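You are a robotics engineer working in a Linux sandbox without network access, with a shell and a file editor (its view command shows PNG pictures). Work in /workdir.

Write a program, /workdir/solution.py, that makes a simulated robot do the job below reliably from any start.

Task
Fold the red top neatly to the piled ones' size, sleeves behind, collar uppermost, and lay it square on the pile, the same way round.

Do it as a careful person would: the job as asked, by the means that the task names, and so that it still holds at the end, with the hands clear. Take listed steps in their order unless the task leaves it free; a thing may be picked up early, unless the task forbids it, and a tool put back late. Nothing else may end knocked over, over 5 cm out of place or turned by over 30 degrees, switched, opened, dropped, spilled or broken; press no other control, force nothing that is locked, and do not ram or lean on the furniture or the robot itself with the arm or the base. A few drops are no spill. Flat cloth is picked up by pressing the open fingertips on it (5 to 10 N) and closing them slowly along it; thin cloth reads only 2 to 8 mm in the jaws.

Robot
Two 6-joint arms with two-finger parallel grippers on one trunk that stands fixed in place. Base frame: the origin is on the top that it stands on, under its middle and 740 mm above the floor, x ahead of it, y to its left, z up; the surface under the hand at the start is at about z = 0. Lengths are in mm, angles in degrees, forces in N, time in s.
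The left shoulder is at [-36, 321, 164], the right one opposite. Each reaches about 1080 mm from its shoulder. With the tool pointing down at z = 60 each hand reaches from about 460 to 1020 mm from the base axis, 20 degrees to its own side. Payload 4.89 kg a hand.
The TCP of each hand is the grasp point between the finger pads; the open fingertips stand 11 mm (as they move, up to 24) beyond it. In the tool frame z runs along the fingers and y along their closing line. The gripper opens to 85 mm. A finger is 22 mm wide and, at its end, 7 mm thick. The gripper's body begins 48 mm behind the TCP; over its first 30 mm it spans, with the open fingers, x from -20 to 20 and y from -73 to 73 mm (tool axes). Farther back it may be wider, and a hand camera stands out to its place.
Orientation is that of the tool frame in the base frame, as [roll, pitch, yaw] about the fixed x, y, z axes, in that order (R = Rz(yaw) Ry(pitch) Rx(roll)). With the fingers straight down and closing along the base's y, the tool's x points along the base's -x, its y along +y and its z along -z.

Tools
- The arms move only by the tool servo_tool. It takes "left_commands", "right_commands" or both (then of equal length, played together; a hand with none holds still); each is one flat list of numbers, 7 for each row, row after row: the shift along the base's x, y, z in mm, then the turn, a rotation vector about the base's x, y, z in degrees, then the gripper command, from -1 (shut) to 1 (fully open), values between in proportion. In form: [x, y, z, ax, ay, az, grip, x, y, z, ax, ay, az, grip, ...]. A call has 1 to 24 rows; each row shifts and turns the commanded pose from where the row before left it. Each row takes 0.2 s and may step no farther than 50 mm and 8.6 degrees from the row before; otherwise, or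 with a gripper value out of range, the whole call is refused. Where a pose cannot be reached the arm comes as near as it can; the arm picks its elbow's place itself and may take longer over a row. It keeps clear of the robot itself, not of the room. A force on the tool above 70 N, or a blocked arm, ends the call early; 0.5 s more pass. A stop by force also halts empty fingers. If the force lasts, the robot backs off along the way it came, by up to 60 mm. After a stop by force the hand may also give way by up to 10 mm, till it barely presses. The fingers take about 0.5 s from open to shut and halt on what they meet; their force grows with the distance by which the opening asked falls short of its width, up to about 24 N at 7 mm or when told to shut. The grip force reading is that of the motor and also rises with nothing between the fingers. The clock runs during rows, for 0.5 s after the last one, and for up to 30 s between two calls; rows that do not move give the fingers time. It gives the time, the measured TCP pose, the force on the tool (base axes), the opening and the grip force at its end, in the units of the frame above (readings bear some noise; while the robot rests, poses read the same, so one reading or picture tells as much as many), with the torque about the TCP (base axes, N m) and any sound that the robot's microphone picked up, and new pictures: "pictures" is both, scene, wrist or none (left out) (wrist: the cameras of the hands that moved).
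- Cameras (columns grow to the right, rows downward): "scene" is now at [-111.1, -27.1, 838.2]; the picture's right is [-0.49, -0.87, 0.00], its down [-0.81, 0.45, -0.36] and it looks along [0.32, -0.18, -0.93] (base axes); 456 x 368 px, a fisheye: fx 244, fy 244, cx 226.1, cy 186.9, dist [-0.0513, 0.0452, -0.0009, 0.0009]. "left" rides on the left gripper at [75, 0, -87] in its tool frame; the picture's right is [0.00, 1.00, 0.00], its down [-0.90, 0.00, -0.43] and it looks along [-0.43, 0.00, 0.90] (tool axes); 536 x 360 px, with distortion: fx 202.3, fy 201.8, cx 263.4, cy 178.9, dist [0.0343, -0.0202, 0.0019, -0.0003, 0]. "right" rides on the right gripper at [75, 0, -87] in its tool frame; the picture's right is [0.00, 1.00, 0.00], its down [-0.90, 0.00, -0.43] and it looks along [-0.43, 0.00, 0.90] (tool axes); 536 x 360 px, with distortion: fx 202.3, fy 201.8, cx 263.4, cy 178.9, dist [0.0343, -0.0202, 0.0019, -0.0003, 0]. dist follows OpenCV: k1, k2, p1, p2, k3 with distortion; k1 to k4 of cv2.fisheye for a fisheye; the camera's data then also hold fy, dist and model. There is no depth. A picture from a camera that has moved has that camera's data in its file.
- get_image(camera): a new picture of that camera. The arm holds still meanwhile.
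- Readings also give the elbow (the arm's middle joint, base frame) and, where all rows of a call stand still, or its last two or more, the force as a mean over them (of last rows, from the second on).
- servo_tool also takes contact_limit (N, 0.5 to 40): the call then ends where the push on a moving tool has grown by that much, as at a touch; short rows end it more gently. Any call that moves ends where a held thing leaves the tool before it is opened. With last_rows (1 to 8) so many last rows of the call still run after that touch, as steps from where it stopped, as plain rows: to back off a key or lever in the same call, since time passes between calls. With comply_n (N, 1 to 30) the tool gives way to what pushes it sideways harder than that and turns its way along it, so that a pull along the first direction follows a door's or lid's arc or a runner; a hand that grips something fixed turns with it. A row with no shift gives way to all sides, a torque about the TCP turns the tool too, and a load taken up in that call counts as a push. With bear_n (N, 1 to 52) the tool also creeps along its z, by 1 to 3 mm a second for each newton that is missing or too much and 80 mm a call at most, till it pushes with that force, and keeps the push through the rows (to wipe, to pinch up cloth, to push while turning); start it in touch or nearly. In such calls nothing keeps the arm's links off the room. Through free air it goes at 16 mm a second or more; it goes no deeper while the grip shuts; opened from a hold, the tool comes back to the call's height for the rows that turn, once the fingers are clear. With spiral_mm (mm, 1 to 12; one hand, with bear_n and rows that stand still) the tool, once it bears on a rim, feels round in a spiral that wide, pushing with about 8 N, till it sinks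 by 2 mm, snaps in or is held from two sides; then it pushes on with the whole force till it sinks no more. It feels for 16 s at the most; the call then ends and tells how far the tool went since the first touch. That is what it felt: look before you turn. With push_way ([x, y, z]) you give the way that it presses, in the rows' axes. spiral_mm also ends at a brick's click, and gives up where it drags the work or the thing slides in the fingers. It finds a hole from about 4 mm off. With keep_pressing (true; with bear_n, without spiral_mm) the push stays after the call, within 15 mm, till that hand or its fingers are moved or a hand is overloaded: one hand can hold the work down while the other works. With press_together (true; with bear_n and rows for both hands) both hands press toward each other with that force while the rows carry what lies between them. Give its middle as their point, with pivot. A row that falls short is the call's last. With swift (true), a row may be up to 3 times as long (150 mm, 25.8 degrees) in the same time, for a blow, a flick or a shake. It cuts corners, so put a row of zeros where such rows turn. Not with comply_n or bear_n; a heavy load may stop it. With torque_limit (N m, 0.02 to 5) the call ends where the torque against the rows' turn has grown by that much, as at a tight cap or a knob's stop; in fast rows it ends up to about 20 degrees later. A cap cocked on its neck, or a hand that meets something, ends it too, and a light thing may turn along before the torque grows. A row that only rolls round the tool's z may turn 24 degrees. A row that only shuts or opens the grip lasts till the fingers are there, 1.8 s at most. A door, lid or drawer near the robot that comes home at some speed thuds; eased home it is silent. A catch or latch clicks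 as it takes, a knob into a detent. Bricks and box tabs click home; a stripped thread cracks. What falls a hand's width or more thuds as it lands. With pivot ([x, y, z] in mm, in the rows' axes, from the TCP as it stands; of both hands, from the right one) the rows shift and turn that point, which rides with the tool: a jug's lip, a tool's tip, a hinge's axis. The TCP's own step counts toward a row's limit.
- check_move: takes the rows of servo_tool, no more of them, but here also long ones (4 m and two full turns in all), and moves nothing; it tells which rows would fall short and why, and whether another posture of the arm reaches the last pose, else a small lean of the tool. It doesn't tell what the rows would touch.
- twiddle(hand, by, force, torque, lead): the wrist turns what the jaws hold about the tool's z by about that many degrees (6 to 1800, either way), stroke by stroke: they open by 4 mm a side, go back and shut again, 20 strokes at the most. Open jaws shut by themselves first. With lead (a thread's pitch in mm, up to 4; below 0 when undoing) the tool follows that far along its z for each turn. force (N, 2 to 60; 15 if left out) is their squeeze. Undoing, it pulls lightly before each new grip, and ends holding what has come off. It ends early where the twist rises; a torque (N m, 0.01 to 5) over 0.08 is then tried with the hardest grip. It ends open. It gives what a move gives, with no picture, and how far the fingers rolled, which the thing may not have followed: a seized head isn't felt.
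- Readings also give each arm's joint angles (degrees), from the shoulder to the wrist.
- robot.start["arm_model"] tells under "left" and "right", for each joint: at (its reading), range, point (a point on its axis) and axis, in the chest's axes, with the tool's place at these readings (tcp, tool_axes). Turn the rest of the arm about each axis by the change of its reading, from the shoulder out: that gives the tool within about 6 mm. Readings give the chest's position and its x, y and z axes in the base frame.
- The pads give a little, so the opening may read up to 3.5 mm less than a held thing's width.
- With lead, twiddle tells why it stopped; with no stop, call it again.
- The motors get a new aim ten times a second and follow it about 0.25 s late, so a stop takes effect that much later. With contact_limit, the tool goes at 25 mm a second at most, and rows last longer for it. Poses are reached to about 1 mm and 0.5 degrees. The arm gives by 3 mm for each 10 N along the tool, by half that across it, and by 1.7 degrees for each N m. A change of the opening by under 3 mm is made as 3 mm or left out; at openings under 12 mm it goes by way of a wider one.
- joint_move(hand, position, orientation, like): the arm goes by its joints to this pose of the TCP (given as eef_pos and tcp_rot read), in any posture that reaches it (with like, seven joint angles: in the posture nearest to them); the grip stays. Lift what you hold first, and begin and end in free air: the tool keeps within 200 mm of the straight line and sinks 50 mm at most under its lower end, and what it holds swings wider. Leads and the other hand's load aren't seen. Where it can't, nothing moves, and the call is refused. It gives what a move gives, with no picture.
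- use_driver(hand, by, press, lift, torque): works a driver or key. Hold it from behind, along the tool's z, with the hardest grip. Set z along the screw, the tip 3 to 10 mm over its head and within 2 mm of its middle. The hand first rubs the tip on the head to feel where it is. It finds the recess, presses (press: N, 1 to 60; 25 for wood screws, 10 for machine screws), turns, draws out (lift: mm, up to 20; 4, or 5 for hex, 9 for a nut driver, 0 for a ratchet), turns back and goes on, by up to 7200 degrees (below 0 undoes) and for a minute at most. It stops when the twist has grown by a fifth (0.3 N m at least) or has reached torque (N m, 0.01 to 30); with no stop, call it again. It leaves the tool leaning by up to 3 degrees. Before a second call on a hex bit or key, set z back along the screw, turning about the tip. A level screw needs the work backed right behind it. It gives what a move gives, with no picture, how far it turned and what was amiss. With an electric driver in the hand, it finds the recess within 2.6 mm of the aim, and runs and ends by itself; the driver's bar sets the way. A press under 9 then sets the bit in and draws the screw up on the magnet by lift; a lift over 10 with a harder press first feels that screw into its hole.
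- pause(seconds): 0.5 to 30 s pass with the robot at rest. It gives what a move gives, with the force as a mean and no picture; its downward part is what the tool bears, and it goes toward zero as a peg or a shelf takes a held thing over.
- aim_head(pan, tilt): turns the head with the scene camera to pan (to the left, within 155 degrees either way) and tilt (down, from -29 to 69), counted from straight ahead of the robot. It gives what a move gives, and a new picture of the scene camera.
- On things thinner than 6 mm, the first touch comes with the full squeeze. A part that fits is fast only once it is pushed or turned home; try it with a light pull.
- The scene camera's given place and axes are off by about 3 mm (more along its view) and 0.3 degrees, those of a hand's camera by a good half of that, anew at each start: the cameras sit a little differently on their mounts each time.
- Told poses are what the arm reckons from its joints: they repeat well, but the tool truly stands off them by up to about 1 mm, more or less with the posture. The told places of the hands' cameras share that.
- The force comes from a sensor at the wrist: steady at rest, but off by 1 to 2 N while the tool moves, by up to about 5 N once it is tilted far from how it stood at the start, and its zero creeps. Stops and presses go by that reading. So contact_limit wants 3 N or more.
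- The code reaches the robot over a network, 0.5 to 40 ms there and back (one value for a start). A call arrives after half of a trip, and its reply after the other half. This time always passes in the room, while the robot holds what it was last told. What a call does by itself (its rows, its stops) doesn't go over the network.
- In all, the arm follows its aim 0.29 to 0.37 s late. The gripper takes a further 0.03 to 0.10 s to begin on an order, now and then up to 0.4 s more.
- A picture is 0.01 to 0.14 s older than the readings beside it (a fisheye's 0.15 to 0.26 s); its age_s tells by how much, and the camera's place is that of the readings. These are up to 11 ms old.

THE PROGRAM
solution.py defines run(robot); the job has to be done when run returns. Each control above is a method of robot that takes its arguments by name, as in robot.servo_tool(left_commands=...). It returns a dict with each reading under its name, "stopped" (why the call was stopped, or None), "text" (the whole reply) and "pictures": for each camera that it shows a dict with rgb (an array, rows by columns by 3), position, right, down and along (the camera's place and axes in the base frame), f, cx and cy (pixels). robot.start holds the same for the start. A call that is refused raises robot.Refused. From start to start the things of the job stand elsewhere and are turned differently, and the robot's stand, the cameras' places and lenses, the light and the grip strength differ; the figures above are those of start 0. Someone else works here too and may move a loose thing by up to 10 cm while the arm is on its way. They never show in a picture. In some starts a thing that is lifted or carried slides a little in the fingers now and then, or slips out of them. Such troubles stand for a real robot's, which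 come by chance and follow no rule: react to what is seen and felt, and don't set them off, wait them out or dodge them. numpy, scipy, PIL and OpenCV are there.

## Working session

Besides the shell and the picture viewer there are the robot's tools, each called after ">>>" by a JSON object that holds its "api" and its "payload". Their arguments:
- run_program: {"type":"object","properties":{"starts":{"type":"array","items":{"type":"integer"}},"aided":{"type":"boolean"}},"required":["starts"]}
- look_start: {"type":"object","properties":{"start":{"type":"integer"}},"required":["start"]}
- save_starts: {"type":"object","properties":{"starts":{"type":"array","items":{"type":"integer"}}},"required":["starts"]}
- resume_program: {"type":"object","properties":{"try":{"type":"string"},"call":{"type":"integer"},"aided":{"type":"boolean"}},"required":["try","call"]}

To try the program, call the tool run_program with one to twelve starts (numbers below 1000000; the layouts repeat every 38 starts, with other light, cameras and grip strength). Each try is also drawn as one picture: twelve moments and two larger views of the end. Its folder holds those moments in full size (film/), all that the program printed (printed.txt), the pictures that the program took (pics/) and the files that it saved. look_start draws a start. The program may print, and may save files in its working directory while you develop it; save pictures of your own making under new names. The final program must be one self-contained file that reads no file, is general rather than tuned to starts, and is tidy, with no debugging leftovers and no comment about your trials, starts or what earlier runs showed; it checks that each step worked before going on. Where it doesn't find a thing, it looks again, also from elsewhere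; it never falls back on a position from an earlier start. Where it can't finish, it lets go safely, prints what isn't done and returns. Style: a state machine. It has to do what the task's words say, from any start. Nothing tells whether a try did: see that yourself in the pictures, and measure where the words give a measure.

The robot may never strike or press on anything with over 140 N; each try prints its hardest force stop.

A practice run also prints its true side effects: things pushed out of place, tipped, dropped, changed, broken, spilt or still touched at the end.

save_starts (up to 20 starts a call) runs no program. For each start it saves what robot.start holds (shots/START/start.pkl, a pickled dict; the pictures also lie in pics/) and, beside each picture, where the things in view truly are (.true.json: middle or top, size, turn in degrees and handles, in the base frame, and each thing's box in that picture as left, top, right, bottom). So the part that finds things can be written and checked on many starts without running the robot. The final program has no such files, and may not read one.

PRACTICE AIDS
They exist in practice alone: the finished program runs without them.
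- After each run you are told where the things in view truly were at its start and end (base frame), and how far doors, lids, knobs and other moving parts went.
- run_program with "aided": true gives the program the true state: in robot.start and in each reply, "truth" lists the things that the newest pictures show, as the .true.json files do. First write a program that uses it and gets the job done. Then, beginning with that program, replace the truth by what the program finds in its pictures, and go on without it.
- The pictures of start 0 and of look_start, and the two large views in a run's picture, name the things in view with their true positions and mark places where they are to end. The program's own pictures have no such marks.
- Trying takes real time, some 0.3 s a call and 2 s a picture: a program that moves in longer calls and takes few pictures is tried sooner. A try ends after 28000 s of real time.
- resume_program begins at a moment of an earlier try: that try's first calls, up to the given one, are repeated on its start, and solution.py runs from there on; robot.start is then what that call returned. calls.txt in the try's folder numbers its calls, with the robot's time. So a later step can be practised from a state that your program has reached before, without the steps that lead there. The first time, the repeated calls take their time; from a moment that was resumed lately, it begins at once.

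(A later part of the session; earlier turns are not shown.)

```bash
cd /workdir && ls && ls dev src && wc -l src/*.py && cat src/a_base.py
```

```text
dev
pics
runs
shots
solution.py
src
start0
dev:
build.py
cal.py
col.py
e1.py
e2.py
e3.py
e4.py
e5.py
e6.py
e7.py
ed.py
exp.py
fit.py
fit2.py
fit3.py
fit4.py
geo.py
kin.py
l.py
lg.py
lib0.py
m0.png
m12.png
m24.png
m36.png
mo.py
mock.py
mock_more.py
mockall.sh
mont.py
off.py
p1.py
pl.py
rooms.py
src_013
src_015
src_027
src_028
src_mid
st.py
stand.py
sv.py
t1.py
t2.py
t3.py
t4.py
t5.py
t6.py
t7.py
t7b.py
t8.py
tops.png
tops.py
tv.py
v.png
v2.png
var

src:
a_base.py
b_arms.py
c_see.py
d_job.py
z_dev.py
  451 src/a_base.py
  280 src/b_arms.py
  320 src/c_see.py
  640 src/d_job.py
   99 src/z_dev.py
 1790 total
"""Fold the red top and lay it on the pile.

The top is shaken out by hanging it from its cuffs and then from its hem, and laid
face down. Its sides and sleeves are folded in, its upper half is folded over the
lower, and it is carried to the pile by the fold. Lengths are in mm and angles in
degrees, in the base frame.
"""
import contextlib
import functools
import itertools
from dataclasses import dataclass, field, replace

import cv2
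import numpy as np
from scipy import ndimage
from scipy.spatial.transform import Rotation

# The top, lying flat.
BODY_LENGTH, HEM_WIDTH, CHEST_WIDTH = 415.0, 283.0, 330.0

LEFT, RIGHT = 'left', 'right'
HANDS = (LEFT, RIGHT)
SIDE = {LEFT: 1, RIGHT: -1}
OTHER = {LEFT: RIGHT, RIGHT: LEFT}


class Setback(Exception):
    """A step did not work."""


class NoRoom(Setback):
    """A move was not begun because the arms have no room for it."""


class Miss(Setback):
    """A pinch caught no cloth."""


class Slip(Setback):
    """A hand lost the cloth."""


# ---------------------------------------------------------------- plane geometry

def toward(angle):
    return np.array([np.cos(np.radians(angle)), np.sin(np.radians(angle))])


def heading(vector):
    return float(np.degrees(np.arctan2(vector[1], vector[0])))


def wrap(angle, near=0.0, period=360.0):
    return (angle - near + period / 2) % period - period / 2 + near


def length(vector):
    return np.linalg.norm(vector, axis=-1)


def at(xy, z):
    return np.array([xy[0], xy[1], z], float)


@dataclass
class Frame:
    """Axes on the table: `along` the heading and `across` it, to the left."""
    origin: np.ndarray
    heading: float

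    @property
    def axes(self):
        return np.array([toward(self.heading), toward(self.heading + 90)])

    def place(self, along, across=0.0):
        return self.origin + np.stack(np.broadcast_arrays(along, across), -1) @ self.axes

    def local(self, xy):
        return (np.asarray(xy)[..., :2] - self.origin) @ self.axes.T

    def moved(self, along=0.0, across=0.0, turn=0.0):
        return Frame(self.place(along, across), self.heading + turn)


# ---------------------------------------------------------------- model of the robot

ARM_BASE = np.array([60.0, 420.0, 164.0])
SHOULDER_SWEEP, FREE_PAN = 218.0, 150.0
UPPER_ARM, FOREARM, WRIST_LINK, TOOL_LENGTH = 425.0, 392.0, 100.0, 242.0
RADIUS = dict(fingers=32, body=56, flange=52, camera=32, wrist=60, knuckle=60, forearm=55,
              elbow=75, upper=78, shoulder=88, base=92, pole=28, foot=45)
ARM_RADIUS = dict(RADIUS, fingers=29, body=53, camera=27, knuckle=63, upper=94, shoulder=100)  # arm to arm
TRUNK = dict(pole=((0, 0, 100), (-160, 0, 800)), foot=((-45, 0, 60), (45, 0, 60)))
HAND_PARTS = ('fingers', 'body', 'flange', 'camera', 'wrist', 'knuckle')
SELF_PAIRS = (list(itertools.product(HAND_PARTS, ('upper', 'shoulder', 'base')))
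              + list(itertools.product(('fingers', 'body', 'camera'), ('forearm',)))
              + list(itertools.product(HAND_PARTS + ('forearm', 'elbow', 'upper'), ('pole',)))
              + list(itertools.product(HAND_PARTS, ('foot',))))
ARM_PAIRS = (list(itertools.product(HAND_PARTS + ('forearm', 'elbow'), repeat=2))
             + list(itertools.product(HAND_PARTS + ('forearm',), ('upper', 'shoulder', 'base')))
             + list(itertools.product(('upper', 'shoulder'), HAND_PARTS + ('forearm',))))


def finger_reach(width):
    """How far the fingertips stand beyond the TCP at this opening."""
    return np.sqrt(57.5 ** 2 - (width / 2 - 5) ** 2) - 33.2


def tool_turn(yaw, leans):
    """Fingers down and closing across `yaw`, the wrist then tipped toward each lean."""
    leans = np.atleast_2d(leans)
    tip = Rotation.from_rotvec(np.c_[-leans[:, 1], leans[:, 0], 0 * leans[:, 0]], degrees=True)
    return tip.as_matrix() @ Rotation.from_euler('yz', [180, yaw], degrees=True).as_matrix()


def tcp_for(point, turns, width, standoff=0.0):
    """The TCP that puts the lowest corner of the fingertips at the height of `point`."""
    tcp = point - turns[..., 2] * (finger_reach(width) + standoff)
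    tcp[..., 2] += 11 * abs(turns[..., 2, 0]) + (width / 2 + 3) * abs(turns[..., 2, 1])
    return tcp


def dot(a, b):
    return a[0] * b[0] + a[1] * b[1] + a[2] * b[2]


def link_distance(one, two):
    u, v, w = one[1] - one[0], two[1] - two[0], one[0] - two[0]
    uu, uv, vv, uw, vw = dot(u, u), dot(u, v), dot(v, v), dot(u, w), dot(v, w)
    s = np.clip((uv * vw - vv * uw) / np.maximum(uu * vv - uv * uv, 1), 0, 1)
    t = np.clip((uv * s + vw) / vv, 0, 1)
    s = np.clip((uv * t - uw) / uu, 0, 1)
    gap = w + s * u - t * v
    return np.sqrt(dot(gap, gap))


def posture(hand, tcps, turns):
    """Joint angles, room left in the joints (mm) and link segments for many tool poses."""
    mirror = np.array([[1], [SIDE[hand]], [1]], np.float32)
    tcp, x, z = (v.T.astype(np.float32) * mirror for v in (tcps, turns[:, :, 0], turns[:, :, 2]))
    base, up = ARM_BASE.astype(np.float32)[:, None], np.float32([[0], [0], [1]])
    wrist = tcp - TOOL_LENGTH * z
    radius = np.hypot(*(wrist - base)[:2])
    pan = -np.arctan2(wrist[1] - base[1], wrist[0] - base[0]) - np.arcsin(134 / np.maximum(radius, 134))
    ahead = np.array([np.cos(pan), -np.sin(pan), 0 * pan])
    outward = np.array([np.sin(pan), np.cos(pan), 0 * pan])
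    link = np.cross(z, outward, axis=0)
    sine = np.sqrt(dot(link, link))
    link = link / (sine + 1e-6)
    knuckle = wrist - WRIST_LINK * link
    far, high = dot(knuckle - base, ahead), knuckle[2] - base[2]
    span = np.hypot(far, high)
    bend = np.arccos(np.clip((span ** 2 - UPPER_ARM ** 2 - FOREARM ** 2) / (2 * UPPER_ARM * FOREARM), -1, 1))
    lift = np.arctan2(far, high) - np.arctan2(FOREARM * np.sin(bend), UPPER_ARM + FOREARM * np.cos(bend))
    elbow = base + UPPER_ARM * (np.sin(lift) * ahead + np.cos(lift) * up)
    joints = np.degrees([pan, lift, bend, np.arctan2(link[2], dot(link, ahead)) + lift + bend,
                         np.arctan2(sine, dot(z, outward)),
                         np.arctan2(dot(np.cross(link, x, axis=0), z), -dot(link, x))])
    joints[3] = wrap(joints[3], 103)
    room = np.min([radius - 160, UPPER_ARM + FOREARM - 5 - span, 3 * (160 - joints[2]),
                   3 * (joints[1] + 90), 3 * (165 - abs(joints[3] - 103)),
                   3 * (78 - abs(joints[4] - 90)), 3 * (174 - abs(joints[5]))], 0)
    camera, shoulder, hub = tcp + 75 * x, base - 138 * outward, base + 0 * tcp
    links = dict(fingers=(tcp + 15 * z, tcp - 50 * z), body=(tcp - 60 * z, tcp - 130 * z),
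                 flange=(tcp - 170 * z, wrist), camera=(camera - 87 * z, camera - 95 * z),
                 wrist=(wrist, knuckle), knuckle=(knuckle, knuckle + 127 * outward),
                 forearm=(knuckle + 127 * outward, elbow - 7 * outward),
                 elbow=(elbow - 138 * outward, elbow - 7 * outward),
                 upper=(shoulder, elbow - 138 * outward), shoulder=(hub, shoulder),
                 base=(hub, hub * (1 - up)))
    return joints, room, {name: np.array(ends) * mirror for name, ends in links.items()}


def clearance(one, two, pairs, radius=RADIUS, enough=40.0):
    """The least gap between the given pairs of links; gaps wider than `enough` are not told apart."""
    boxes = [{name: (ends.min((0, 2)), ends.max((0, 2))) for name, ends in links.items()} for links in (one, two)]
    gap = np.full(one['wrist'].shape[-1], enough)
    for a, b in pairs:
        apart = np.maximum(boxes[0][a][0] - boxes[1][b][1], boxes[1][b][0] - boxes[0][a][1])
        if length(np.maximum(apart, 0)) < radius[a] + radius[b] + enough:
            gap = np.minimum(gap, link_distance(one[a], two[b]) - radius[a] - radius[b])
    return gap


# ---------------------------------------------------------------- the room

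@dataclass
class Edge:
    """An edge of the table; `normal` points off it."""
    normal: np.ndarray
    offset: float
    walled: bool = False

    def inside(self, xy):
        return self.offset - np.asarray(xy) @ self.normal


@dataclass
class Pile:
    """The top of the pile; the frame's heading runs from the fold to the collar."""
    frame: Frame
    length: float
    width: float
    height: float

    def distance(self, xy):
        beyond = abs(self.frame.local(xy)) - [self.length / 2, self.width / 2]
        return length(np.maximum(beyond, 0)) + np.minimum(beyond.max(-1), 0)


@dataclass
class Room:
    edges: list = field(default_factory=list)
    pile: Pile = None
    pan_limit: dict = field(default_factory=lambda: dict.fromkeys(HANDS, FREE_PAN))

    def on_table(self, xy):
        return np.min([edge.inside(xy) for edge in self.edges], 0)

    def off_robot(self, xy):
        xy = np.asarray(xy)
        foot = np.hypot(xy[..., 0] - np.clip(xy[..., 0], -45, 45), xy[..., 1]) - RADIUS['foot']
        return np.minimum(foot, np.hypot(xy[..., 0] - ARM_BASE[0], abs(xy[..., 1]) - ARM_BASE[1]) - 85)

    def free(self, xy):
        """Distance from a place on the table to whatever bounds the work space."""
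        return np.min([self.on_table(xy), self.off_robot(xy), self.pile.distance(xy), 400 - abs(xy[..., 1])], 0)

    def gap(self, hand, joints, links, fingertips=()):
        gaps = [4 * (self.pan_limit[hand] - joints[0])]
        if self.pile is not None:
            gaps += [2 * np.maximum(self.pile.distance(tip) - 14, tip[:, 2] - self.pile.height + 5) for tip in fingertips]
        for name, radius in (('body', 28), ('flange', 48), ('camera', 26), ('wrist', 58), ('knuckle', 58)):
            for end in links[name]:
                gap = end[2] - radius
                if self.pile is not None:
                    beside = np.maximum(self.pile.distance(end[:2].T), 0)
                    gap = np.minimum(gap, np.hypot(beside, np.maximum(end[2] - self.pile.height, 0)) - radius)
                gaps.append(gap)
        for edge in self.edges:
            if edge.walled:
                gaps += [edge.inside(links[name][1][:2].T) + 25 - RADIUS[name]
                         for name in HAND_PARTS + ('elbow', 'upper')]
        return np.min(gaps, 0)


# ---------------------------------------------------------------- motion planning

LEVEL, FREE, ANY = 'level', 'free', 'any'
LEAN_GRID = np.array([(7.5 * i + 3.75 * (j % 2), 6.5 * j) for i in range(-12, 13) for j in range(-13, 14)])
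LEAN_GRID = LEAN_GRID[length(LEAN_GRID) < 84]


@dataclass
class Way:
    """A waypoint of the fingertips. The planner picks the wrist's lean: with the closing
    line LEVEL, moderately FREE, or ANY, and near the `liked` one; a vector fixes it. With a
    standoff the fingers point at the place from that far away. No rows: a point passed on the way.
    In a pinch the hand moves by `slide` as it shuts."""
    point: np.ndarray
    yaw: float
    lean: object = FREE
    width: float = 0.0
    speed: float = 48.0
    rows: int = 1
    standoff: float = 0.0
    liked: object = None
    slide: object = (0.0, 0.0)

    def pose(self):
        turn = tool_turn(self.yaw, self.lean)[0]
        return tcp_for(self.point, turn, self.width, self.standoff), turn

    def raised(self, height, **changes):
        return replace(self, point=self.point + [0, 0, height], **changes)

    def leans(self):
        if not isinstance(self.lean, str):
            return np.atleast_2d(self.lean).astype(float)
        if self.lean == LEVEL:
            return np.arange(-60, 66, 5)[:, None] * toward(self.yaw)
        return LEAN_GRID if self.lean == ANY else LEAN_GRID[length(LEAN_GRID) < 62]


def refine(tracks, spacing=90.0, turn=30.0):
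    """Add waypoints, in step for both hands, so that none lies far from the one before."""
    fine = {hand: [ways[0]] for hand, ways in tracks.items()}
    for i in range(1, len(next(iter(tracks.values())))):
        legs = {hand: ways[i - 1:i + 1] for hand, ways in tracks.items()}
        parts = int(np.ceil(max(max(length(b.point - a.point) / spacing, abs(b.yaw - a.yaw) / turn, 1)
                                for a, b in legs.values())))
        for hand, (a, b) in legs.items():
            lean = ANY if any(isinstance(w.lean, str) and w.lean == ANY for w in (a, b)) else FREE
            fine[hand] += [Way(a.point + (b.point - a.point) * f, a.yaw + (b.yaw - a.yaw) * f, lean,
                               b.width, b.speed, 0)
                           for f in np.arange(1, parts) / parts] + [b]
    return fine


def tightness(gap):
    return (np.maximum(22 - gap, 0) / 8) ** 2 + 30 * np.maximum(4 - gap, 0) ** 0.5


class Track:
    """All the leans that one hand may take along its waypoints, and what each costs."""

    def __init__(self, room, hand, ways):
        self.hand, self.ways = hand, ways
        leans = [way.leans() for way in ways]
        turns = [tool_turn(way.yaw, lean) for way, lean in zip(ways, leans)]
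        tcps = np.concatenate([tcp_for(way.point, turn, way.width, way.standoff)
                               for way, turn in zip(ways, turns)])
        stage = np.repeat(np.arange(len(ways)), [len(lean) for lean in leans])
        strain = np.concatenate([length(lean) / 40 if way.liked is None else length(lean - way.liked) / 14
                                 for way, lean in zip(ways, leans)])
        leans, turns = np.concatenate(leans), np.concatenate(turns)
        joints, slack, links = posture(hand, tcps, turns)
        trunk = {name: np.float32(ends)[:, :, None] for name, ends in TRUNK.items()}
        widths = np.array([way.width for way in ways], float)[stage, None]
        fingertips = [tcps + finger_reach(widths) * turns[..., 2] + sign * (widths / 2 + 4) * turns[..., 1]
                      for sign in (1, -1)]
        room_gap = room.gap(hand, joints, links, fingertips)
        gap = np.min([slack, room_gap, clearance(links, {**links, **trunk}, SELF_PAIRS)], 0)
        best = np.array([gap[stage == i].max() for i in range(len(ways))])
        keep = gap >= np.minimum(best[stage] - 20, 0)
        self.stage, self.leans, self.gap, self.joints = stage[keep], leans[keep], gap[keep], joints.T[keep]
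        self.links, self.room_gap = {name: ends[..., keep] for name, ends in links.items()}, room_gap[keep]
        self.cost = strain[keep] ** 2 + 2 * turns[keep, 2, 1] ** 2 + tightness(self.gap)
        self.groups = [np.flatnonzero(self.stage == i) for i in range(len(ways))]

    def steps(self):
        return [self.step_cost(a, b) for a, b in zip(self.groups, self.groups[1:])]

    def step_cost(self, a, b):
        tip = ((self.leans[a, None] - self.leans[b]) ** 2).sum(-1)
        jump = abs(self.joints[a, None, 3::2] - self.joints[b, 3::2]).max(-1)
        return tip / 200 + np.maximum(jump - 60, 0) ** 2 / 20

    def solve(self, rival=None):
        """The cheapest choice of leans, given the other arm's links at each waypoint."""
        cost, gap = self.cost, self.gap
        if rival is not None:
            stage = np.minimum(self.stage, rival['wrist'].shape[-1] - 1)
            apart = clearance(self.links, {name: ends[..., stage] for name, ends in rival.items()}, ARM_PAIRS, ARM_RADIUS)
            cost, gap = cost + tightness(apart), np.minimum(gap, apart)
        total, back = cost[self.groups[0]], []
        for step, group in zip(self.steps, self.groups[1:]):
            through = total[:, None] + step
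            back.append(through.argmin(0))
            total = through.min(0) + cost[group]
        choice = [total.argmin()]
        for pointers in reversed(back):
            choice.append(pointers[choice[-1]])
        picks = np.array([group[i] for group, i in zip(self.groups, reversed(choice))])
        wraps = len(picks) > 1 and abs(np.diff(self.joints[picks], axis=0)).max() > 120
        ahead = picks if isinstance(self.ways[0].lean, str) or len(picks) == 1 else picks[1:]
        return Plan({self.hand: [replace(way, lean=self.leans[i]) for way, i in zip(self.ways, picks)]},
                    total.min(), -99.0 if wraps else gap[ahead].min(), self.room_gap[ahead].min(),
                    {name: ends[..., picks] for name, ends in self.links.items()})


@dataclass
class Plan:
    """Waypoints with their leans chosen; the least gap to anything, and to the room alone."""
    ways: dict
    cost: float
    gap: float
    room_gap: float
    links: dict = None

    @property
    def sound(self):
        return self.gap > -4

    def part(self, first, last):
        return replace(self, ways={hand: ways[first:last] for hand, ways in self.ways.items()})


def plan_together(left, right):
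    """Let two tracks give way to each other in turn."""
    best = None
    for first, second in ((left, right), (right, left)):
        two = second.solve(first.solve().links)
        one = first.solve(two.links)
        two = second.solve(one.links)
        plan = Plan({**one.ways, **two.ways}, one.cost + two.cost, min(one.gap, two.gap),
                    min(one.room_gap, two.room_gap))
        if best is None or plan.cost < best.cost:
            best = plan
        if best.gap > 10:
            break
    return best


def flipped(ways, turn):
    return [replace(way, yaw=way.yaw + turn) for way in ways]


def plan_tracks(room, tracks, rival=None, flips=(0,)):
    """Plan the tracks of one or both hands; `flips` are the turns of the grip to try."""
    options = {hand: [Track(room, hand, flipped(ways, turn)) for turn in flips] for hand, ways in tracks.items()}
    if len(options) == 1:
        return min((track.solve(rival) for track in next(iter(options.values()))), key=lambda plan: plan.cost)
    alone = {track: track.solve().cost for hand in HANDS for track in options[hand]}
    best = None
    for pair in sorted(itertools.product(options[LEFT], options[RIGHT]), key=lambda p: alone[p[0]] + alone[p[1]]):
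        if best is None or alone[pair[0]] + alone[pair[1]] < 0.8 * best.cost:
            plan = plan_together(*pair)
            best = plan if best is None or plan.cost < best.cost else best
    return best


class Places:
    """Chooses where on the table a step is done."""

    GRID = np.mgrid[40:860:20, -440:480:20].reshape(2, -1).T.astype(float)

    def __init__(self, room):
        self.room = room
        cells = np.mgrid[0:881:40, -480:481:40]
        leans = np.array([size * toward(way) for size in (15, 35, 55) for way in range(0, 360, 45)])
        self.effort = {}
        for hand in HANDS:
            track = Track(room, hand, [Way(at(xy, 0), -90 * SIDE[hand], leans) for xy in cells.reshape(2, -1).T])
            self.effort[hand] = np.reshape([track.cost[group].min() for group in track.groups], cells.shape[1:])

    def reach(self, hand, xy):
        """Roughly how hard it is for a hand to work at places on the table."""
        return ndimage.map_coordinates(np.minimum(self.effort[hand], 200), ((xy + [0, 480]) / 40).T, order=1, cval=200)

    def choose(self, needs, headings, poses, bias=None, tries=5):
        """The best frame and its cost. `needs` lists (along, across, room wanted, weight);
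        `poses(frame)` lists the key poses of the hands there."""
        needs, found = np.array(needs, float), []
        for angle in headings:
            origin = Frame(np.zeros(2), angle)
            free = self.room.free(self.GRID[:, None] + origin.place(needs[:, 0], needs[:, 1]))
            cramp = (needs[:, 3] * (np.maximum(needs[:, 2] - free, 0) / 10) ** 2).max(1)
            cramp = cramp + (0 if bias is None else bias(self.GRID, angle))
            rough = cramp + sum(self.reach(hand, self.GRID + way.point[:2]) / (1 + way.point[2] / 100)
                                for pose in poses(origin) for hand, way in pose.items())
            for _ in range(2):
                i = rough.argmin()
                found.append((rough[i], cramp[i], Frame(self.GRID[i], angle)))
                rough = np.where(length(self.GRID - self.GRID[i]) < 35, np.inf, rough)
        rated = [(cramp + sum(plan_tracks(self.room, {hand: [way] for hand, way in pose.items()}, flips=(0, 180)).cost
                              for pose in poses(frame)), frame)
                 for _, cramp, frame in sorted(found, key=lambda option: option[0])[:tries]]
        cost, frame = min(rated, key=lambda option: option[0])
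        return frame, cost
```

```bash
cd /workdir && cat src/b_arms.py
```

```text
# ---------------------------------------------------------------- moving the hands

OPEN, FAST = 85.0, 120.0
TRAVEL_HEIGHT, HOVER = 115.0, 26.0
HOLDS = 0.6  # a wider opening of shut fingers means that they hold cloth


def way_of(tcp, turn, width):
    """The waypoint that stands for a tool pose."""
    back = -turn[:, 2]
    lean = np.degrees(np.arccos(np.clip(back[2], -1, 1))) * toward(heading(back))
    upright = tool_turn(0, lean)[0].T @ turn
    return Way(tcp - tcp_for(np.zeros(3), turn, width), -heading(upright[:, 0]), lean, width)


def blend(ways, times, time):
    """The tool pose and opening at a moment of a planned path."""
    point, yaw, lean, width = (np.array([np.interp(time, times, column) for column in np.atleast_2d(values.T)])
                               for values in (np.array([getattr(way, name) for way in ways], float)
                                              for name in ('point', 'yaw', 'lean', 'width')))
    return (*Way(point, yaw[0], lean, width[0]).pose(), width[0])


def step_between(one, two):
    return np.r_[two[0] - one[0], Rotation.from_matrix(two[1] @ one[1].T).as_rotvec(degrees=True)]


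def rows_needed(step, speed):
    return max(length(step[:3]) / speed, length(step[3:]) / (8.4 * max(1, speed / 48)))


def sample(paths):
    """Rows of servo_tool along the planned paths of one or both hands."""
    lead = next(iter(paths.values()))
    poses = {hand: [way.pose() for way in ways] for hand, ways in paths.items()}
    times = np.cumsum([0] + [max(rows_needed(step_between(*p[i - 1:i + 1]), lead[i].speed) + 1e-6
                                 for p in poses.values()) for i in range(1, len(lead))])
    stops = [0] + [i for i in range(1, len(lead)) if lead[i].rows or i == len(lead) - 1]
    rows = {hand: [] for hand in paths}
    for start, end in zip(stops, stops[1:]):
        for count in itertools.count(max(lead[end].rows, int(np.ceil(times[end] - times[start] - 0.15)), 1)):
            part = {}
            for hand, ways in paths.items():
                marks = [blend(ways, times, t) for t in np.linspace(times[start], times[end], count + 1)]
                part[hand] = [np.r_[step_between(a, b), b[2] / 42.5 - 1] for a, b in zip(marks, marks[1:])]
            if all(rows_needed(row[:6], 146) <= 1 for new in part.values() for row in new):
                break
        for hand in paths:
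            rows[hand] += part[hand]
    return rows


class Arms:
    """Plans and plays moves, and keeps the commanded poses and the newest readings."""

    def __init__(self, robot, room):
        self.robot, self.room = robot, room
        self.reading, self.pictures = robot.start, {}
        self.here, self.holding = {}, set()
        for hand in HANDS:
            self.settle(hand, min(self.opening(hand), OPEN))

    def opening(self, hand):
        return self.reading[hand + '_width']

    def force(self, hand):
        return np.array(self.reading[hand + '_wrist_force'], float)

    def measured(self, hand):
        return (np.array(self.reading[hand + '_eef_pos'], float),
                Rotation.from_euler('xyz', self.reading[hand + '_tcp_rot'], degrees=True).as_matrix())

    def settle(self, hand, width):
        """Go on from where the hand really is."""
        way = way_of(*self.measured(hand), width)
        self.here[hand] = replace(way, yaw=wrap(way.yaw, self.here.get(hand, way).yaw))

    def links(self, hand):
        tcp, turn = self.here[hand].pose()
        return posture(hand, tcp[None], turn[None])[2]

    def rival(self, hands):
        return self.links(OTHER[next(iter(hands))]) if len(hands) == 1 else None

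    def plan(self, tracks, flips=(0,)):
        return plan_tracks(self.room, refine(tracks), self.rival(tracks), flips)

    def plan_on(self, tracks):
        """Plan from where the hands are."""
        return self.plan({hand: [self.here[hand], *ways] for hand, ways in tracks.items()})

    def play(self, paths, pictures=None):
        """Move through waypoints with fixed leans. Tells why the move was stopped, if it was."""
        self.holding -= {hand for hand, ways in paths.items() if ways[-1].width}
        rows = sample({hand: [self.here[hand], *ways] for hand, ways in paths.items()})
        count = len(next(iter(rows.values())))
        for first in range(0, count, 24):
            call = {hand + '_commands': np.ravel(part[first:first + 24]).tolist() for hand, part in rows.items()}
            if any(rows_needed(row[:6], 48) > 1.01 for part in rows.values() for row in part[first:first + 24]):
                call['swift'] = True
            if pictures and first + 24 >= count:
                call['pictures'] = pictures
            try:
                self.reading = self.robot.servo_tool(**call)
            except self.robot.Refused as refusal:
                for hand in paths:
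                    self.settle(hand, self.here[hand].width)
                return str(refusal)
            self.pictures = self.reading.get('pictures') or {}
            if self.reading['stopped']:
                break
        stopped = self.reading['stopped']
        for hand, ways in paths.items():
            self.here[hand] = replace(ways[-1], rows=1, liked=None, slide=(0, 0))
            astray = length(self.measured(hand)[0] - ways[-1].pose()[0])
            if self.reading['stopped'] or astray > 15:
                note('ASTRAY', hand, round(astray), ways[-1].point, ways[-1].lean)  #D
                self.settle(hand, ways[-1].width)
                stopped = stopped or 'the arm fell short'
        if any(self.opening(hand) < HOLDS for hand in self.holding):
            self.holding = {hand for hand in self.holding if self.opening(hand) >= HOLDS}
            raise Slip('the cloth slipped out of the fingers')
        return stopped

    def run(self, paths, pictures=None):
        stopped = self.play(paths, pictures)
        if stopped:
            raise Setback(f'a move was stopped: {stopped}')

    def follow(self, plan, pictures=None):
        explain(self, plan)  #D
        if plan.gap < -14:
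            raise NoRoom('there is no room for a move')
        self.run({hand: ways[1:] for hand, ways in plan.ways.items()}, pictures)

    def carry(self, tracks, pictures=None):
        self.follow(self.plan_on(tracks), pictures)

    def routes(self, hand, goal, detour):
        """Ways to a goal through free air: up, across and down, turning either way round."""
        start = self.here[hand]
        rise, arrive = (way.raised(max(TRAVEL_HEIGHT - way.point[2], 0), lean=ANY, width=goal.width,
                                   speed=FAST, rows=0, liked=None) for way in (start, goal))
        arrive = arrive if arrive.point[2] > goal.point[2] else replace(arrive, lean=goal.lean)
        rise = rise if rise.point[2] > start.point[2] else replace(rise, lean=start.lean, width=start.width)
        near = wrap(goal.yaw, start.yaw)
        for yaw in (near, near - np.copysign(360, near - start.yaw)):
            middle = (rise.point + arrive.point) / 2 if detour is None else detour * [1, SIDE[hand], 1]
            yield [replace(rise, width=start.width),
                   Way(middle, (start.yaw + yaw) / 2, ANY, goal.width, FAST, 0),
                   replace(arrive, yaw=yaw), replace(goal, yaw=yaw, speed=FAST if goal.point[2] > 80 else 50, rows=1)]

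    def route(self, goals):
        best = None
        for detour in (None, np.array([480.0, 260.0, 330.0])):
            tracks = {}
            for hand, goal in goals.items():
                options = []
                for ways in self.routes(hand, goal, detour):
                    plan = plan_tracks(self.room, refine({hand: [self.here[hand], *ways]}))
                    options.append((plan.cost, ways))
                    if plan.gap > 0:
                        break
                tracks[hand] = min(options, key=lambda option: option[0])[1]
            plan = self.plan_on(tracks)
            best = plan if best is None or plan.cost < best.cost else best
            if best.sound:
                break
        return best

    def travel_alone(self, hand, goal, pictures=None):
        """The robot keeps clear of itself, so a tight route is worth a try if it spares the room."""
        plan = self.route({hand: goal})
        explain(self, plan)  #D
        if plan.room_gap < -14 or plan.gap < -60 or self.play({hand: plan.ways[hand][1:]}, pictures):
            raise NoRoom(f'the {hand} hand finds no way')

    def travel(self, goals, pictures=None):
        """Bring empty hands to their goals, one after the other if they would meet."""
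        order = list(goals)
        if len(goals) > 1:
            plan = self.route(goals)
            if plan.gap > 4 and not self.play({hand: ways[1:] for hand, ways in plan.ways.items()}, pictures):
                return
            order.sort(key=lambda hand: self.route({hand: goals[hand]}).cost)
            with contextlib.suppress(NoRoom):
                self.travel_alone(order[0], goals[order[0]])
                del order[0]
        for hand in reversed(order):
            self.travel_alone(hand, goals[hand], pictures)

    def rest(self, hand):
        return Way(np.array([450.0, 470.0 * SIDE[hand], 330.0]), 0.0, (0.0, 0.0), self.here[hand].width)

    def resting_links(self, hand):
        tcp, turn = self.rest(hand).pose()
        return posture(hand, tcp[None], turn[None])[2]

    def park(self, hands=HANDS, pictures=None):
        goals = {hand: self.rest(hand) for hand in hands if length(self.here[hand].point - self.rest(hand).point) > 10}
        if goals:
            self.travel(goals, pictures)
        else:
            self.pictures = {}

    def view(self, hand, point, distance, yaw, flips=(0, 180)):
        """A pose from which the hand's camera has a point in the middle of its free view."""
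        goal = Way(point, yaw, FREE, OPEN, standoff=distance - 100)
        way = plan_tracks(self.room, {hand: [goal]}, self.links(OTHER[hand]), flips).ways[hand][0]
        return way_of(*way.pose(), OPEN)

    def pinch(self, approaches):
        """Come down on the cloth with open fingertips and shut them; an approach is a planned pose above a grip and the grip."""
        grips = {hand: grip for hand, (_, grip) in approaches.items()}
        idle = {hand: self.rest(hand) for hand in HANDS if hand not in grips and hand not in self.holding}
        self.travel({**idle, **{hand: above for hand, (above, _) in approaches.items()}})
        sliding = any(np.any(way.slide) for way in grips.values())
        stages = ((0, 1), (0, 1), (0.5, 1), (1, 0.5), (1, 0)) if sliding else ((0, 1), (0, 1), (0, 1), (0, 0))
        paths = {}
        for hand, way in grips.items():
            self.here[hand] = replace(self.here[hand], yaw=way.yaw)
            paths[hand] = [Way(way.point + moved * at(way.slide, 0), way.yaw, way.lean, share * way.width)
                           for moved, share in stages]
        self.run(paths)
        if min(self.opening(hand) for hand in grips) < HOLDS:
            self.release(grips)
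            raise Miss('a pinch caught no cloth')
        self.holding |= set(grips)

    def pinch_any(self, options, flips=(0, 180, 25, -25)):
        """Pinch at the best of (hand, grip, extra cost); tells which hand did."""
        rated = []
        for hand, grip, extra in options:
            column = [grip.raised(TRAVEL_HEIGHT, lean=FREE), grip.raised(HOVER), grip]
            rival = self.links(OTHER[hand]) if OTHER[hand] in self.holding else self.resting_links(OTHER[hand])
            plan = plan_tracks(self.room, {hand: column}, rival, flips)
            if plan.gap > -14:
                rated.append((plan.cost + extra, hand, plan.ways[hand][1:]))
        for _, hand, approach in sorted(rated, key=lambda option: option[0])[:3]:
            with contextlib.suppress(NoRoom):
                self.pinch({hand: approach})
                return hand
        raise NoRoom('the cloth lies out of reach')

    def pinch_for(self, options):
        """Pinch at the start of the best of several pairs of tracks, given with an extra cost; gives its plan."""
        rated = []
        for tracks, extra in options:
            plan = self.plan({hand: [ways[0].raised(HOVER), *ways] for hand, ways in tracks.items()}, (0, 180))
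            rated.append((plan.cost + extra, plan))
            if plan.gap > 4:
                break
        plan = min(rated, key=lambda option: option[0])[1]
        note('   plans', [(round(c), round(p.gap)) for c, p in rated])  #D
        if plan.gap < -14:
            explain(self, plan)  #D
            raise NoRoom('the cloth lies out of reach')
        self.pinch({hand: ways[:2] for hand, ways in plan.ways.items()})
        return plan.part(1, None)

    def release(self, hands, width=30.0, steps=((0, 30), (0, 80)), way=(0, 0)):
        """Open a little and draw the fingers out by steps of so far along `way` and so far up."""
        tracks = {}
        for hand in hands:
            opened = replace(self.here[hand], width=width, speed=48, liked=np.array(self.here[hand].lean))
            tracks[hand] = [opened.raised(0.5), opened.raised(0.5)] + [
                replace(opened, point=opened.point + at(far * np.array(way), high), lean=ANY, rows=0, speed=25 + high / 2)
                for far, high in steps]
            tracks[hand][-1].liked = None
        self.run({hand: ways[1:] for hand, ways in self.plan_on(tracks).ways.items()})

    def look(self, camera):
        if camera not in self.pictures:
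            self.pictures = {**self.pictures, **self.robot.get_image(camera=camera)['pictures']}
        return self.pictures[camera]

    def aim_head(self, pan, tilt):
        self.pictures = self.robot.aim_head(pan=pan, tilt=tilt)['pictures']
```

```bash
cd /workdir && cat src/c_see.py
```

```text
# ---------------------------------------------------------------- seeing

PILE_HEIGHT = 50.0
FINGER_ROW = 0.56  # below this share of a hand camera's picture the fingers are in the way


def project(camera, points):
    """Pixel columns and rows of points; far off the picture for those out of view."""
    ray = np.asarray(points, float) - camera['position']
    x, y, z = (ray @ np.asarray(camera[axis]) for axis in ('right', 'down', 'along'))
    k = camera['dist']
    if camera['model'] == 'fisheye':
        radius = np.hypot(x, y) + 1e-9
        angle = np.arctan2(radius, z)
        scale = angle * np.polyval([*k[3::-1], 1], angle ** 2) / radius
        u, v, visible = x * scale, y * scale, angle < 1.3
    else:
        x, y = x / np.maximum(z, 1), y / np.maximum(z, 1)
        r2 = np.minimum(x * x + y * y, 9)
        scale = np.polyval([k[4], k[1], k[0], 1], r2)
        u = x * scale + 2 * k[2] * x * y + k[3] * (r2 + 2 * x * x)
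        v = y * scale + k[2] * (r2 + 2 * y * y) + 2 * k[3] * x * y
        visible = (z > 1) & (r2 < 3.3)
    return (np.where(visible, camera['cx'] + camera['f'] * u, -1e3).astype(np.float32),
            np.where(visible, camera['cy'] + camera['fy'] * v, -1e3).astype(np.float32))


def open_view(arms, name):
    """The pixels of a camera that the robot does not hide."""
    camera = arms.look(name)
    clear = np.ones(camera['rgb'].shape[:2], np.uint8)
    if name != 'scene':
        clear[int(FINGER_ROW * len(clear)):] = 0
    links = [(part, ends[..., 0]) for hand in HANDS if hand != name for part, ends in arms.links(hand).items()]
    for part, ends in links + [(part, np.array(ends)) for part, ends in TRUNK.items()]:
        points = np.linspace(*ends, 14)
        for u, v, distance in zip(*project(camera, points), length(points - camera['position'])):
            if u > -900 and distance > 200:
                cv2.circle(clear, (int(u), int(v)), int(0.9 * RADIUS[part] * camera['f'] / distance), 0, -1)
    return clear


def tints(rgb):
    """Redness and blueness as log ratios to green, and the log of green."""
    red, green, blue = np.log(np.moveaxis(np.maximum(rgb, 0).astype(np.float32), -1, 0) + 4)
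    return np.stack([red - green, blue - green, green], -1)


def table_tint(arms, name, clear):
    """The tints of the bare table in a camera's newest picture."""
    camera = arms.look(name)
    xy = np.mgrid[-100:900:12, -500:500:12].reshape(2, -1).T
    xy = xy[arms.room.on_table(xy) > 20] if arms.room.edges else xy[length(xy - [150, 0]) < 260]
    u, v = (np.round(c).astype(int) for c in project(camera, np.c_[xy, np.zeros(len(xy))]))
    inside = (u >= 0) & (v >= 0) & (u < clear.shape[1]) & (v < clear.shape[0])
    u, v = u[inside], v[inside]
    samples = tints(camera['rgb'][v, u][clear[v, u] > 0])
    grey = samples[(abs(samples[:, 0] + 0.06) < 0.2) & (abs(samples[:, 1]) < 0.17)]
    return np.median(grey, 0) if len(grey) > 10 else np.array([-0.06, 0.0, 4.6])


class Sheet:
    """A camera's newest picture as seen from straight above, on a grid in a frame.

    Rows run along the frame and columns across it; tints are relative to the table."""

    def __init__(self, arms, name, frame, along, across, step, height=0.0):
        self.frame, self.step = frame, step
        self.along, self.across = np.arange(*along, step), np.arange(*across, step)
        self.xy = frame.place(self.along[:, None], self.across)
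        camera, clear = arms.look(name), open_view(arms, name)
        pixels = project(camera, np.dstack([self.xy, np.full(self.xy.shape[:2], height)]))
        self.seen = cv2.remap(clear, *pixels, cv2.INTER_NEAREST) > 0
        self.rgb = cv2.remap(camera['rgb'].astype(np.float32), *pixels, cv2.INTER_CUBIC)
        self.tint = tints(self.rgb) - table_tint(arms, name, clear)
        self.on_table = arms.room.on_table(self.xy) > 0 if arms.room.edges else self.seen
        self.in_front = (self.xy[..., 0] > -60) & (abs(self.xy[..., 1]) < 520)

    def filled_from(self, other):
        """Take what this view does not show from another view on the same grid."""
        self.tint = np.where(self.seen[..., None], self.tint, other.tint)
        self.rgb = np.where(self.seen[..., None], self.rgb, other.rgb)
        self.seen = self.seen | other.seen
        return self

    def smooth(self, sigma):
        return np.moveaxis(cv2.GaussianBlur(self.tint, (0, 0), max(sigma / self.step, 0.5)), -1, 0)

    def red(self):
        redness, blueness, _ = self.smooth(1.2)
        return self.largest((redness > 0.42) & (blueness > -0.22) & self.seen & self.on_table & self.in_front, 5)

    def blue(self):
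        redness, blueness, _ = self.smooth(1.5)
        return self.largest((blueness > 0.16) & (redness < -0.05) & (redness > -0.6) & self.seen & self.on_table, 9)

    def disc(self, diameter):
        size = 2 * int(diameter / self.step / 2) + 1
        return cv2.getStructuringElement(cv2.MORPH_ELLIPSE, (size, size))

    def largest(self, mask, speck):
        mask = cv2.morphologyEx(mask.astype(np.uint8), cv2.MORPH_CLOSE, self.disc(speck))
        labels, count = ndimage.label(cv2.morphologyEx(mask, cv2.MORPH_OPEN, self.disc(speck)))
        if not count:
            return labels > 0
        return ndimage.binary_fill_holes(labels == np.bincount(labels.flat)[1:].argmax() + 1)

    def read(self, image, xy):
        """The values of an image on this grid at places on the table."""
        cells = (self.frame.local(xy) - [self.along[0], self.across[0]]) / self.step
        return ndimage.map_coordinates(image.astype(np.float32), np.moveaxis(cells, -1, 0), order=1)

    def area(self, mask):
        return mask.sum() * self.step ** 2

    def outline(self, mask):
        """The border of a region as points one step apart, anticlockwise seen from above."""
        contour = max(cv2.findContours(mask.astype(np.uint8), cv2.RETR_EXTERNAL, cv2.CHAIN_APPROX_NONE)[0], key=len)
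        points = ndimage.gaussian_filter1d(self.xy[contour[:, 0, 1], contour[:, 0, 0]], 1.0, axis=0, mode='wrap')
        points = np.r_[points, points[:1]]
        run = np.r_[0, np.cumsum(length(np.diff(points, axis=0)))]
        return np.column_stack([np.interp(np.arange(0, run[-1], self.step), run, c) for c in points.T])


BASE = Frame(np.zeros(2), 0.0)


def overview(arms, height=0.0):
    return Sheet(arms, 'scene', BASE, (-400, 1000), (-900, 700), 4, height)


def find_edges(sheet):
    """The table's edges, from its wooden rim; the window stands behind the brightest one."""
    redness, blueness, brightness = sheet.smooth(2)
    wood = (redness > 0.14) & (redness < 0.7) & (blueness < -0.13) & sheet.seen
    bare = (abs(redness) < 0.13) & (abs(blueness) < 0.11) & sheet.seen
    rows, columns = np.nonzero(wood & ~cv2.morphologyEx(wood.astype(np.uint8), cv2.MORPH_OPEN, sheet.disc(38)).astype(bool))

    def shifted(image, shift):
        i, j = np.round(shift / sheet.step).astype(int)
        return image[np.clip(rows + i, 0, image.shape[0] - 1), np.clip(columns + j, 0, image.shape[1] - 1)]

    def rim(angle):
        normal = toward(angle)
        offsets = sheet.xy[rows, columns] @ normal
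        votes = shifted(bare, -24 * normal) & shifted(bare, -60 * normal) & (offsets > 10)
        counts = ndimage.uniform_filter1d(np.bincount((offsets[votes] / 4).astype(int), minlength=4) * 3.0, 3)
        return counts.max(), 4 * counts.argmax() + 2, votes & (abs(offsets - 4 * counts.argmax()) < 14)

    first = max(np.arange(0, 360, 0.5), key=lambda angle: rim(angle)[0])
    edges, light = [], []
    for angle in first + np.arange(0, 360, 90):
        count, offset, votes = rim(angle)
        if count > 110:
            edges.append(Edge(toward(angle), offset - 4.0))
            light.append(np.median(shifted(brightness, 90 * toward(angle))[votes]))
    if edges and max(light) > 0.15:
        edges[int(np.argmax(light))].walled = True
    return edges


def find_spindle(sheet):
    """Where the spindle of the brush stand rises from its teal plate; None without a stand."""
    redness, blueness, _ = sheet.smooth(3)
    plate = sheet.largest((redness < -0.45) & (abs(blueness) < 0.2) & sheet.seen & sheet.on_table, 12)
    if sheet.area(plate) > 3000:
        return np.array(cv2.minAreaRect(sheet.xy[plate].astype(np.float32))[0])
    return None


def pan_limit(hand, spindle):
    """How far a shoulder may swing inward before it meets the spindle."""
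    if spindle is not None:
        away = spindle * [1, SIDE[hand]] - ARM_BASE[:2]
        if length(away) < SHOULDER_SWEEP and away[0] < 0:
            return heading(-away[::-1]) - 17.5
    return FREE_PAN


def fit_rectangle(sheet, mask, near):
    """Frame, length and width of the rectangle that fits a region, headed within 45 degrees of `near`."""
    border = sheet.outline(mask)
    rough = cv2.minAreaRect(border.astype(np.float32))
    frame = Frame(np.array(rough[0]), wrap(rough[2], near, 90))
    for _ in range(2):
        local = frame.local(border)
        half, sides, slopes = abs(local).max(0), [], []
        for axis, sign in itertools.product((0, 1), (-1, 1)):
            on = (sign * local[:, axis] > 0.4 * half[axis]) & (abs(local[:, 1 - axis]) < 0.7 * half[1 - axis])
            if on.sum() < 5:
                return frame, 2 * half[0], 2 * half[1]
            sides.append(np.median(local[on, axis]))
            slopes.append(np.polyfit(local[on, 1 - axis], local[on, axis], 1)[0] * (2 * axis - 1))
        frame = frame.moved((sides[0] + sides[1]) / 2, (sides[2] + sides[3]) / 2, np.degrees(np.median(slopes)))
    return frame, sides[1] - sides[0] + sheet.step, sides[3] - sides[2] + sheet.step


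def find_seam(sheet, frame, alongs, radii, half):
    """The clearest thin arc whose lowest point lies so far along the frame: how dark it is,
    and how much darker than the band above it the cloth is beyond that band."""
    light = cv2.GaussianBlur(np.log(np.maximum(sheet.rgb, 0).sum(-1) + 10), (0, 0), 1.25 / sheet.step)
    along, across, radius = (grid.reshape(-1, 1) for grid in np.meshgrid(alongs, np.arange(-12, 13, 3), radii))
    angle = np.linspace(-half, half, 25) / radius
    below, on, above, band, beyond = (
        sheet.read(light, frame.place(along + radius - (radius - off) * np.cos(angle), across + (radius - off) * np.sin(angle)))
        for off in (-4.5, 0, 4.5, 10, 20))
    darkness = np.clip(np.minimum(above, below) - on, -0.04, 0.04).mean(1)
    best = darkness.argmax()
    note('   seam', 1000 * darkness.max(), *[g[darkness.argmax(), 0] for g in (along, across, radius)], 1000 * (band - beyond)[best, 6:-6].mean())  #D
    return darkness[best], (band - beyond)[best, 6:-6].mean()


def find_pile(sheet, near):
    """The top of the pile, headed toward its collar, and how much clearer that is than any other side."""
    mask = sheet.blue()
    if not 24000 < sheet.area(mask) < 52000:
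        return None, 0.0
    frame, *size = fit_rectangle(sheet, mask, near)
    seams = [find_seam(sheet, frame.moved(turn=90 * quarter), np.arange(18, 44, 1.5), (46, 52, 58), 36)[0]
             for quarter in range(4)]
    quarter = int(np.argmax(seams))
    pile = Pile(frame.moved(turn=90 * quarter), size[quarter % 2], size[1 - quarter % 2], PILE_HEIGHT)
    return pile, seams[quarter] - sorted(seams)[-2]


def find_tip(sheet, mask, away):
    """Where to pinch the end of the cloth that lies farthest from `away`, its heading, and the end."""
    points = sheet.xy[mask]
    end = points[length(points - away).argmax()]
    near, farther = (points[length(points - end) < reach].mean(0) for reach in (48, 110))
    return near, heading(farther - near), end


def find_hanging_body(camera, middle, sideways):
    """The body that hangs between the hands: its offset from their middle, its width and its depth."""
    across, drop = np.arange(-300, 301, 3.0), np.arange(75, 400, 3.0)
    points = middle + across[:, None] * sideways - drop[:, None, None] * [0, 0, 1]
    tint = cv2.GaussianBlur(tints(cv2.remap(camera['rgb'], *project(camera, points), cv2.INTER_LINEAR)), (0, 0), 1)
    central = abs(across) < 40
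    redness, _, brightness = np.moveaxis(tint - np.median(tint[:20, central], (0, 1)), -1, 0)
    cloth = (abs(redness) < 0.3) & (abs(brightness) < 0.42) & (tint[..., 0] > 0.3)
    cloth = cv2.morphologyEx(cloth.astype(np.uint8), cv2.MORPH_CLOSE, np.ones((7, 1), np.uint8))
    depths = drop[0] + 3 * np.cumprod(cloth, 0).sum(0)
    depth = np.median(depths[central])
    body = across[abs(depths - depth) < 35]
    return (np.median(body), 3.0 * len(body), depth) if len(body) else (0.0, 0.0, depth)


def find_corners(sheet, mask, leg=36.0):
    """The outward corners of a region's border, with its directions before and after each."""
    border = sheet.outline(mask)
    count = int(leg / sheet.step)
    before, after = border - np.roll(border, count, 0), np.roll(border, -count, 0) - border
    turn = wrap(np.degrees(np.arctan2(after[:, 1], after[:, 0]) - np.arctan2(before[:, 1], before[:, 0])))
    peaks = np.flatnonzero((turn == ndimage.maximum_filter1d(turn, count, mode='wrap')) & (turn > 32))
    return border, peaks, turn


def find_hem(sheet, mask):
    """The hem as a frame in its middle that heads into the cloth, its width, and how ill it fits."""
    border, peaks, turn = find_corners(sheet, mask)
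    best = None
    for i, j in itertools.permutations(peaks, 2):
        width = length(border[j] - border[i])
        run = (j - i) % len(border)
        if not 0.68 * HEM_WIDTH < width < 1.1 * HEM_WIDTH or run * sheet.step > 1.35 * width:
            continue
        frame = Frame((border[i] + border[j]) / 2, heading(border[j] - border[i]) + 90)
        edge = frame.local(np.roll(border, -i, 0)[:run])
        misfit = (((width - HEM_WIDTH) / 18) ** 2 + np.mean(edge[:, 0] ** 2) / 150
                  + ((turn[i] - 82) / 28) ** 2 + ((turn[j] - 82) / 28) ** 2)
        if best is None or misfit < best[2]:
            best = frame, width, misfit
    return best


def border_run(sheet, mask, frame, across, reach):
    """How far the region runs on along the frame from its origin, at places across it."""
    along = np.arange(0, reach, 1.0)
    inside = sheet.read(mask, frame.place(along[:, None], across)) > 0.5
    return np.cumprod(inside, 0).sum(0).astype(float)


def side_edges(sheet, mask, frame, along):
    """How far the region reaches to the left and to the right, at places along the frame."""
    return np.array([border_run(sheet, mask, frame.moved(turn=90 * side), -side * along, 220) for side in (1, -1)])


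def end_edge(sheet, mask, frame, start, across, way=1):
    """Where the region ends, going from `start` forward (1) or back (-1) along the frame."""
    return start + way * border_run(sheet, mask, frame.moved(start, turn=90 - 90 * way), way * np.asarray(across), 220)


def find_neck(sheet, mask, start):
    """A frame between the collar's tips, which lie some way along `start`, and how ill the outline fits."""
    across = np.arange(-84, 85, 3.0)
    shape = np.where(abs(across) < 50, -16 * (1 - (across / 50) ** 2), -0.55 * np.maximum(abs(across) - 54, 0))
    best = None
    for shift in np.arange(-60, 61, 2.0):
        above = border_run(sheet, mask, start, across + shift, 200) - shape
        slope, top = np.polyfit(across, above, 1)
        slope = np.clip(slope, -0.2, 0.2)
        misfit = np.std(above - slope * across)
        if top > 25 and (best is None or misfit < best[1]):
            best = start.moved(top, shift, -np.degrees(np.arctan(slope))), misfit
    return best or (start, np.inf)


def front_shows(sheet, mask, neck):
    """Whether the collar shows its front: a deep seam, the band above it and the dark opening above that."""
    bottom = np.median(end_edge(sheet, mask, neck, -70, np.arange(-12, 13, 3.0)))
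    seam, opening = find_seam(sheet, neck.moved(bottom), np.arange(-60, -25, 1.0), (66, 76, 88), 44)
    return seam > 0.009 and opening > 0.04


def overhang(sheet, mask, frame, size):
    """How far the region sticks out of a rectangle."""
    return (abs(frame.local(sheet.outline(mask))) - np.array(size) / 2).max()
```

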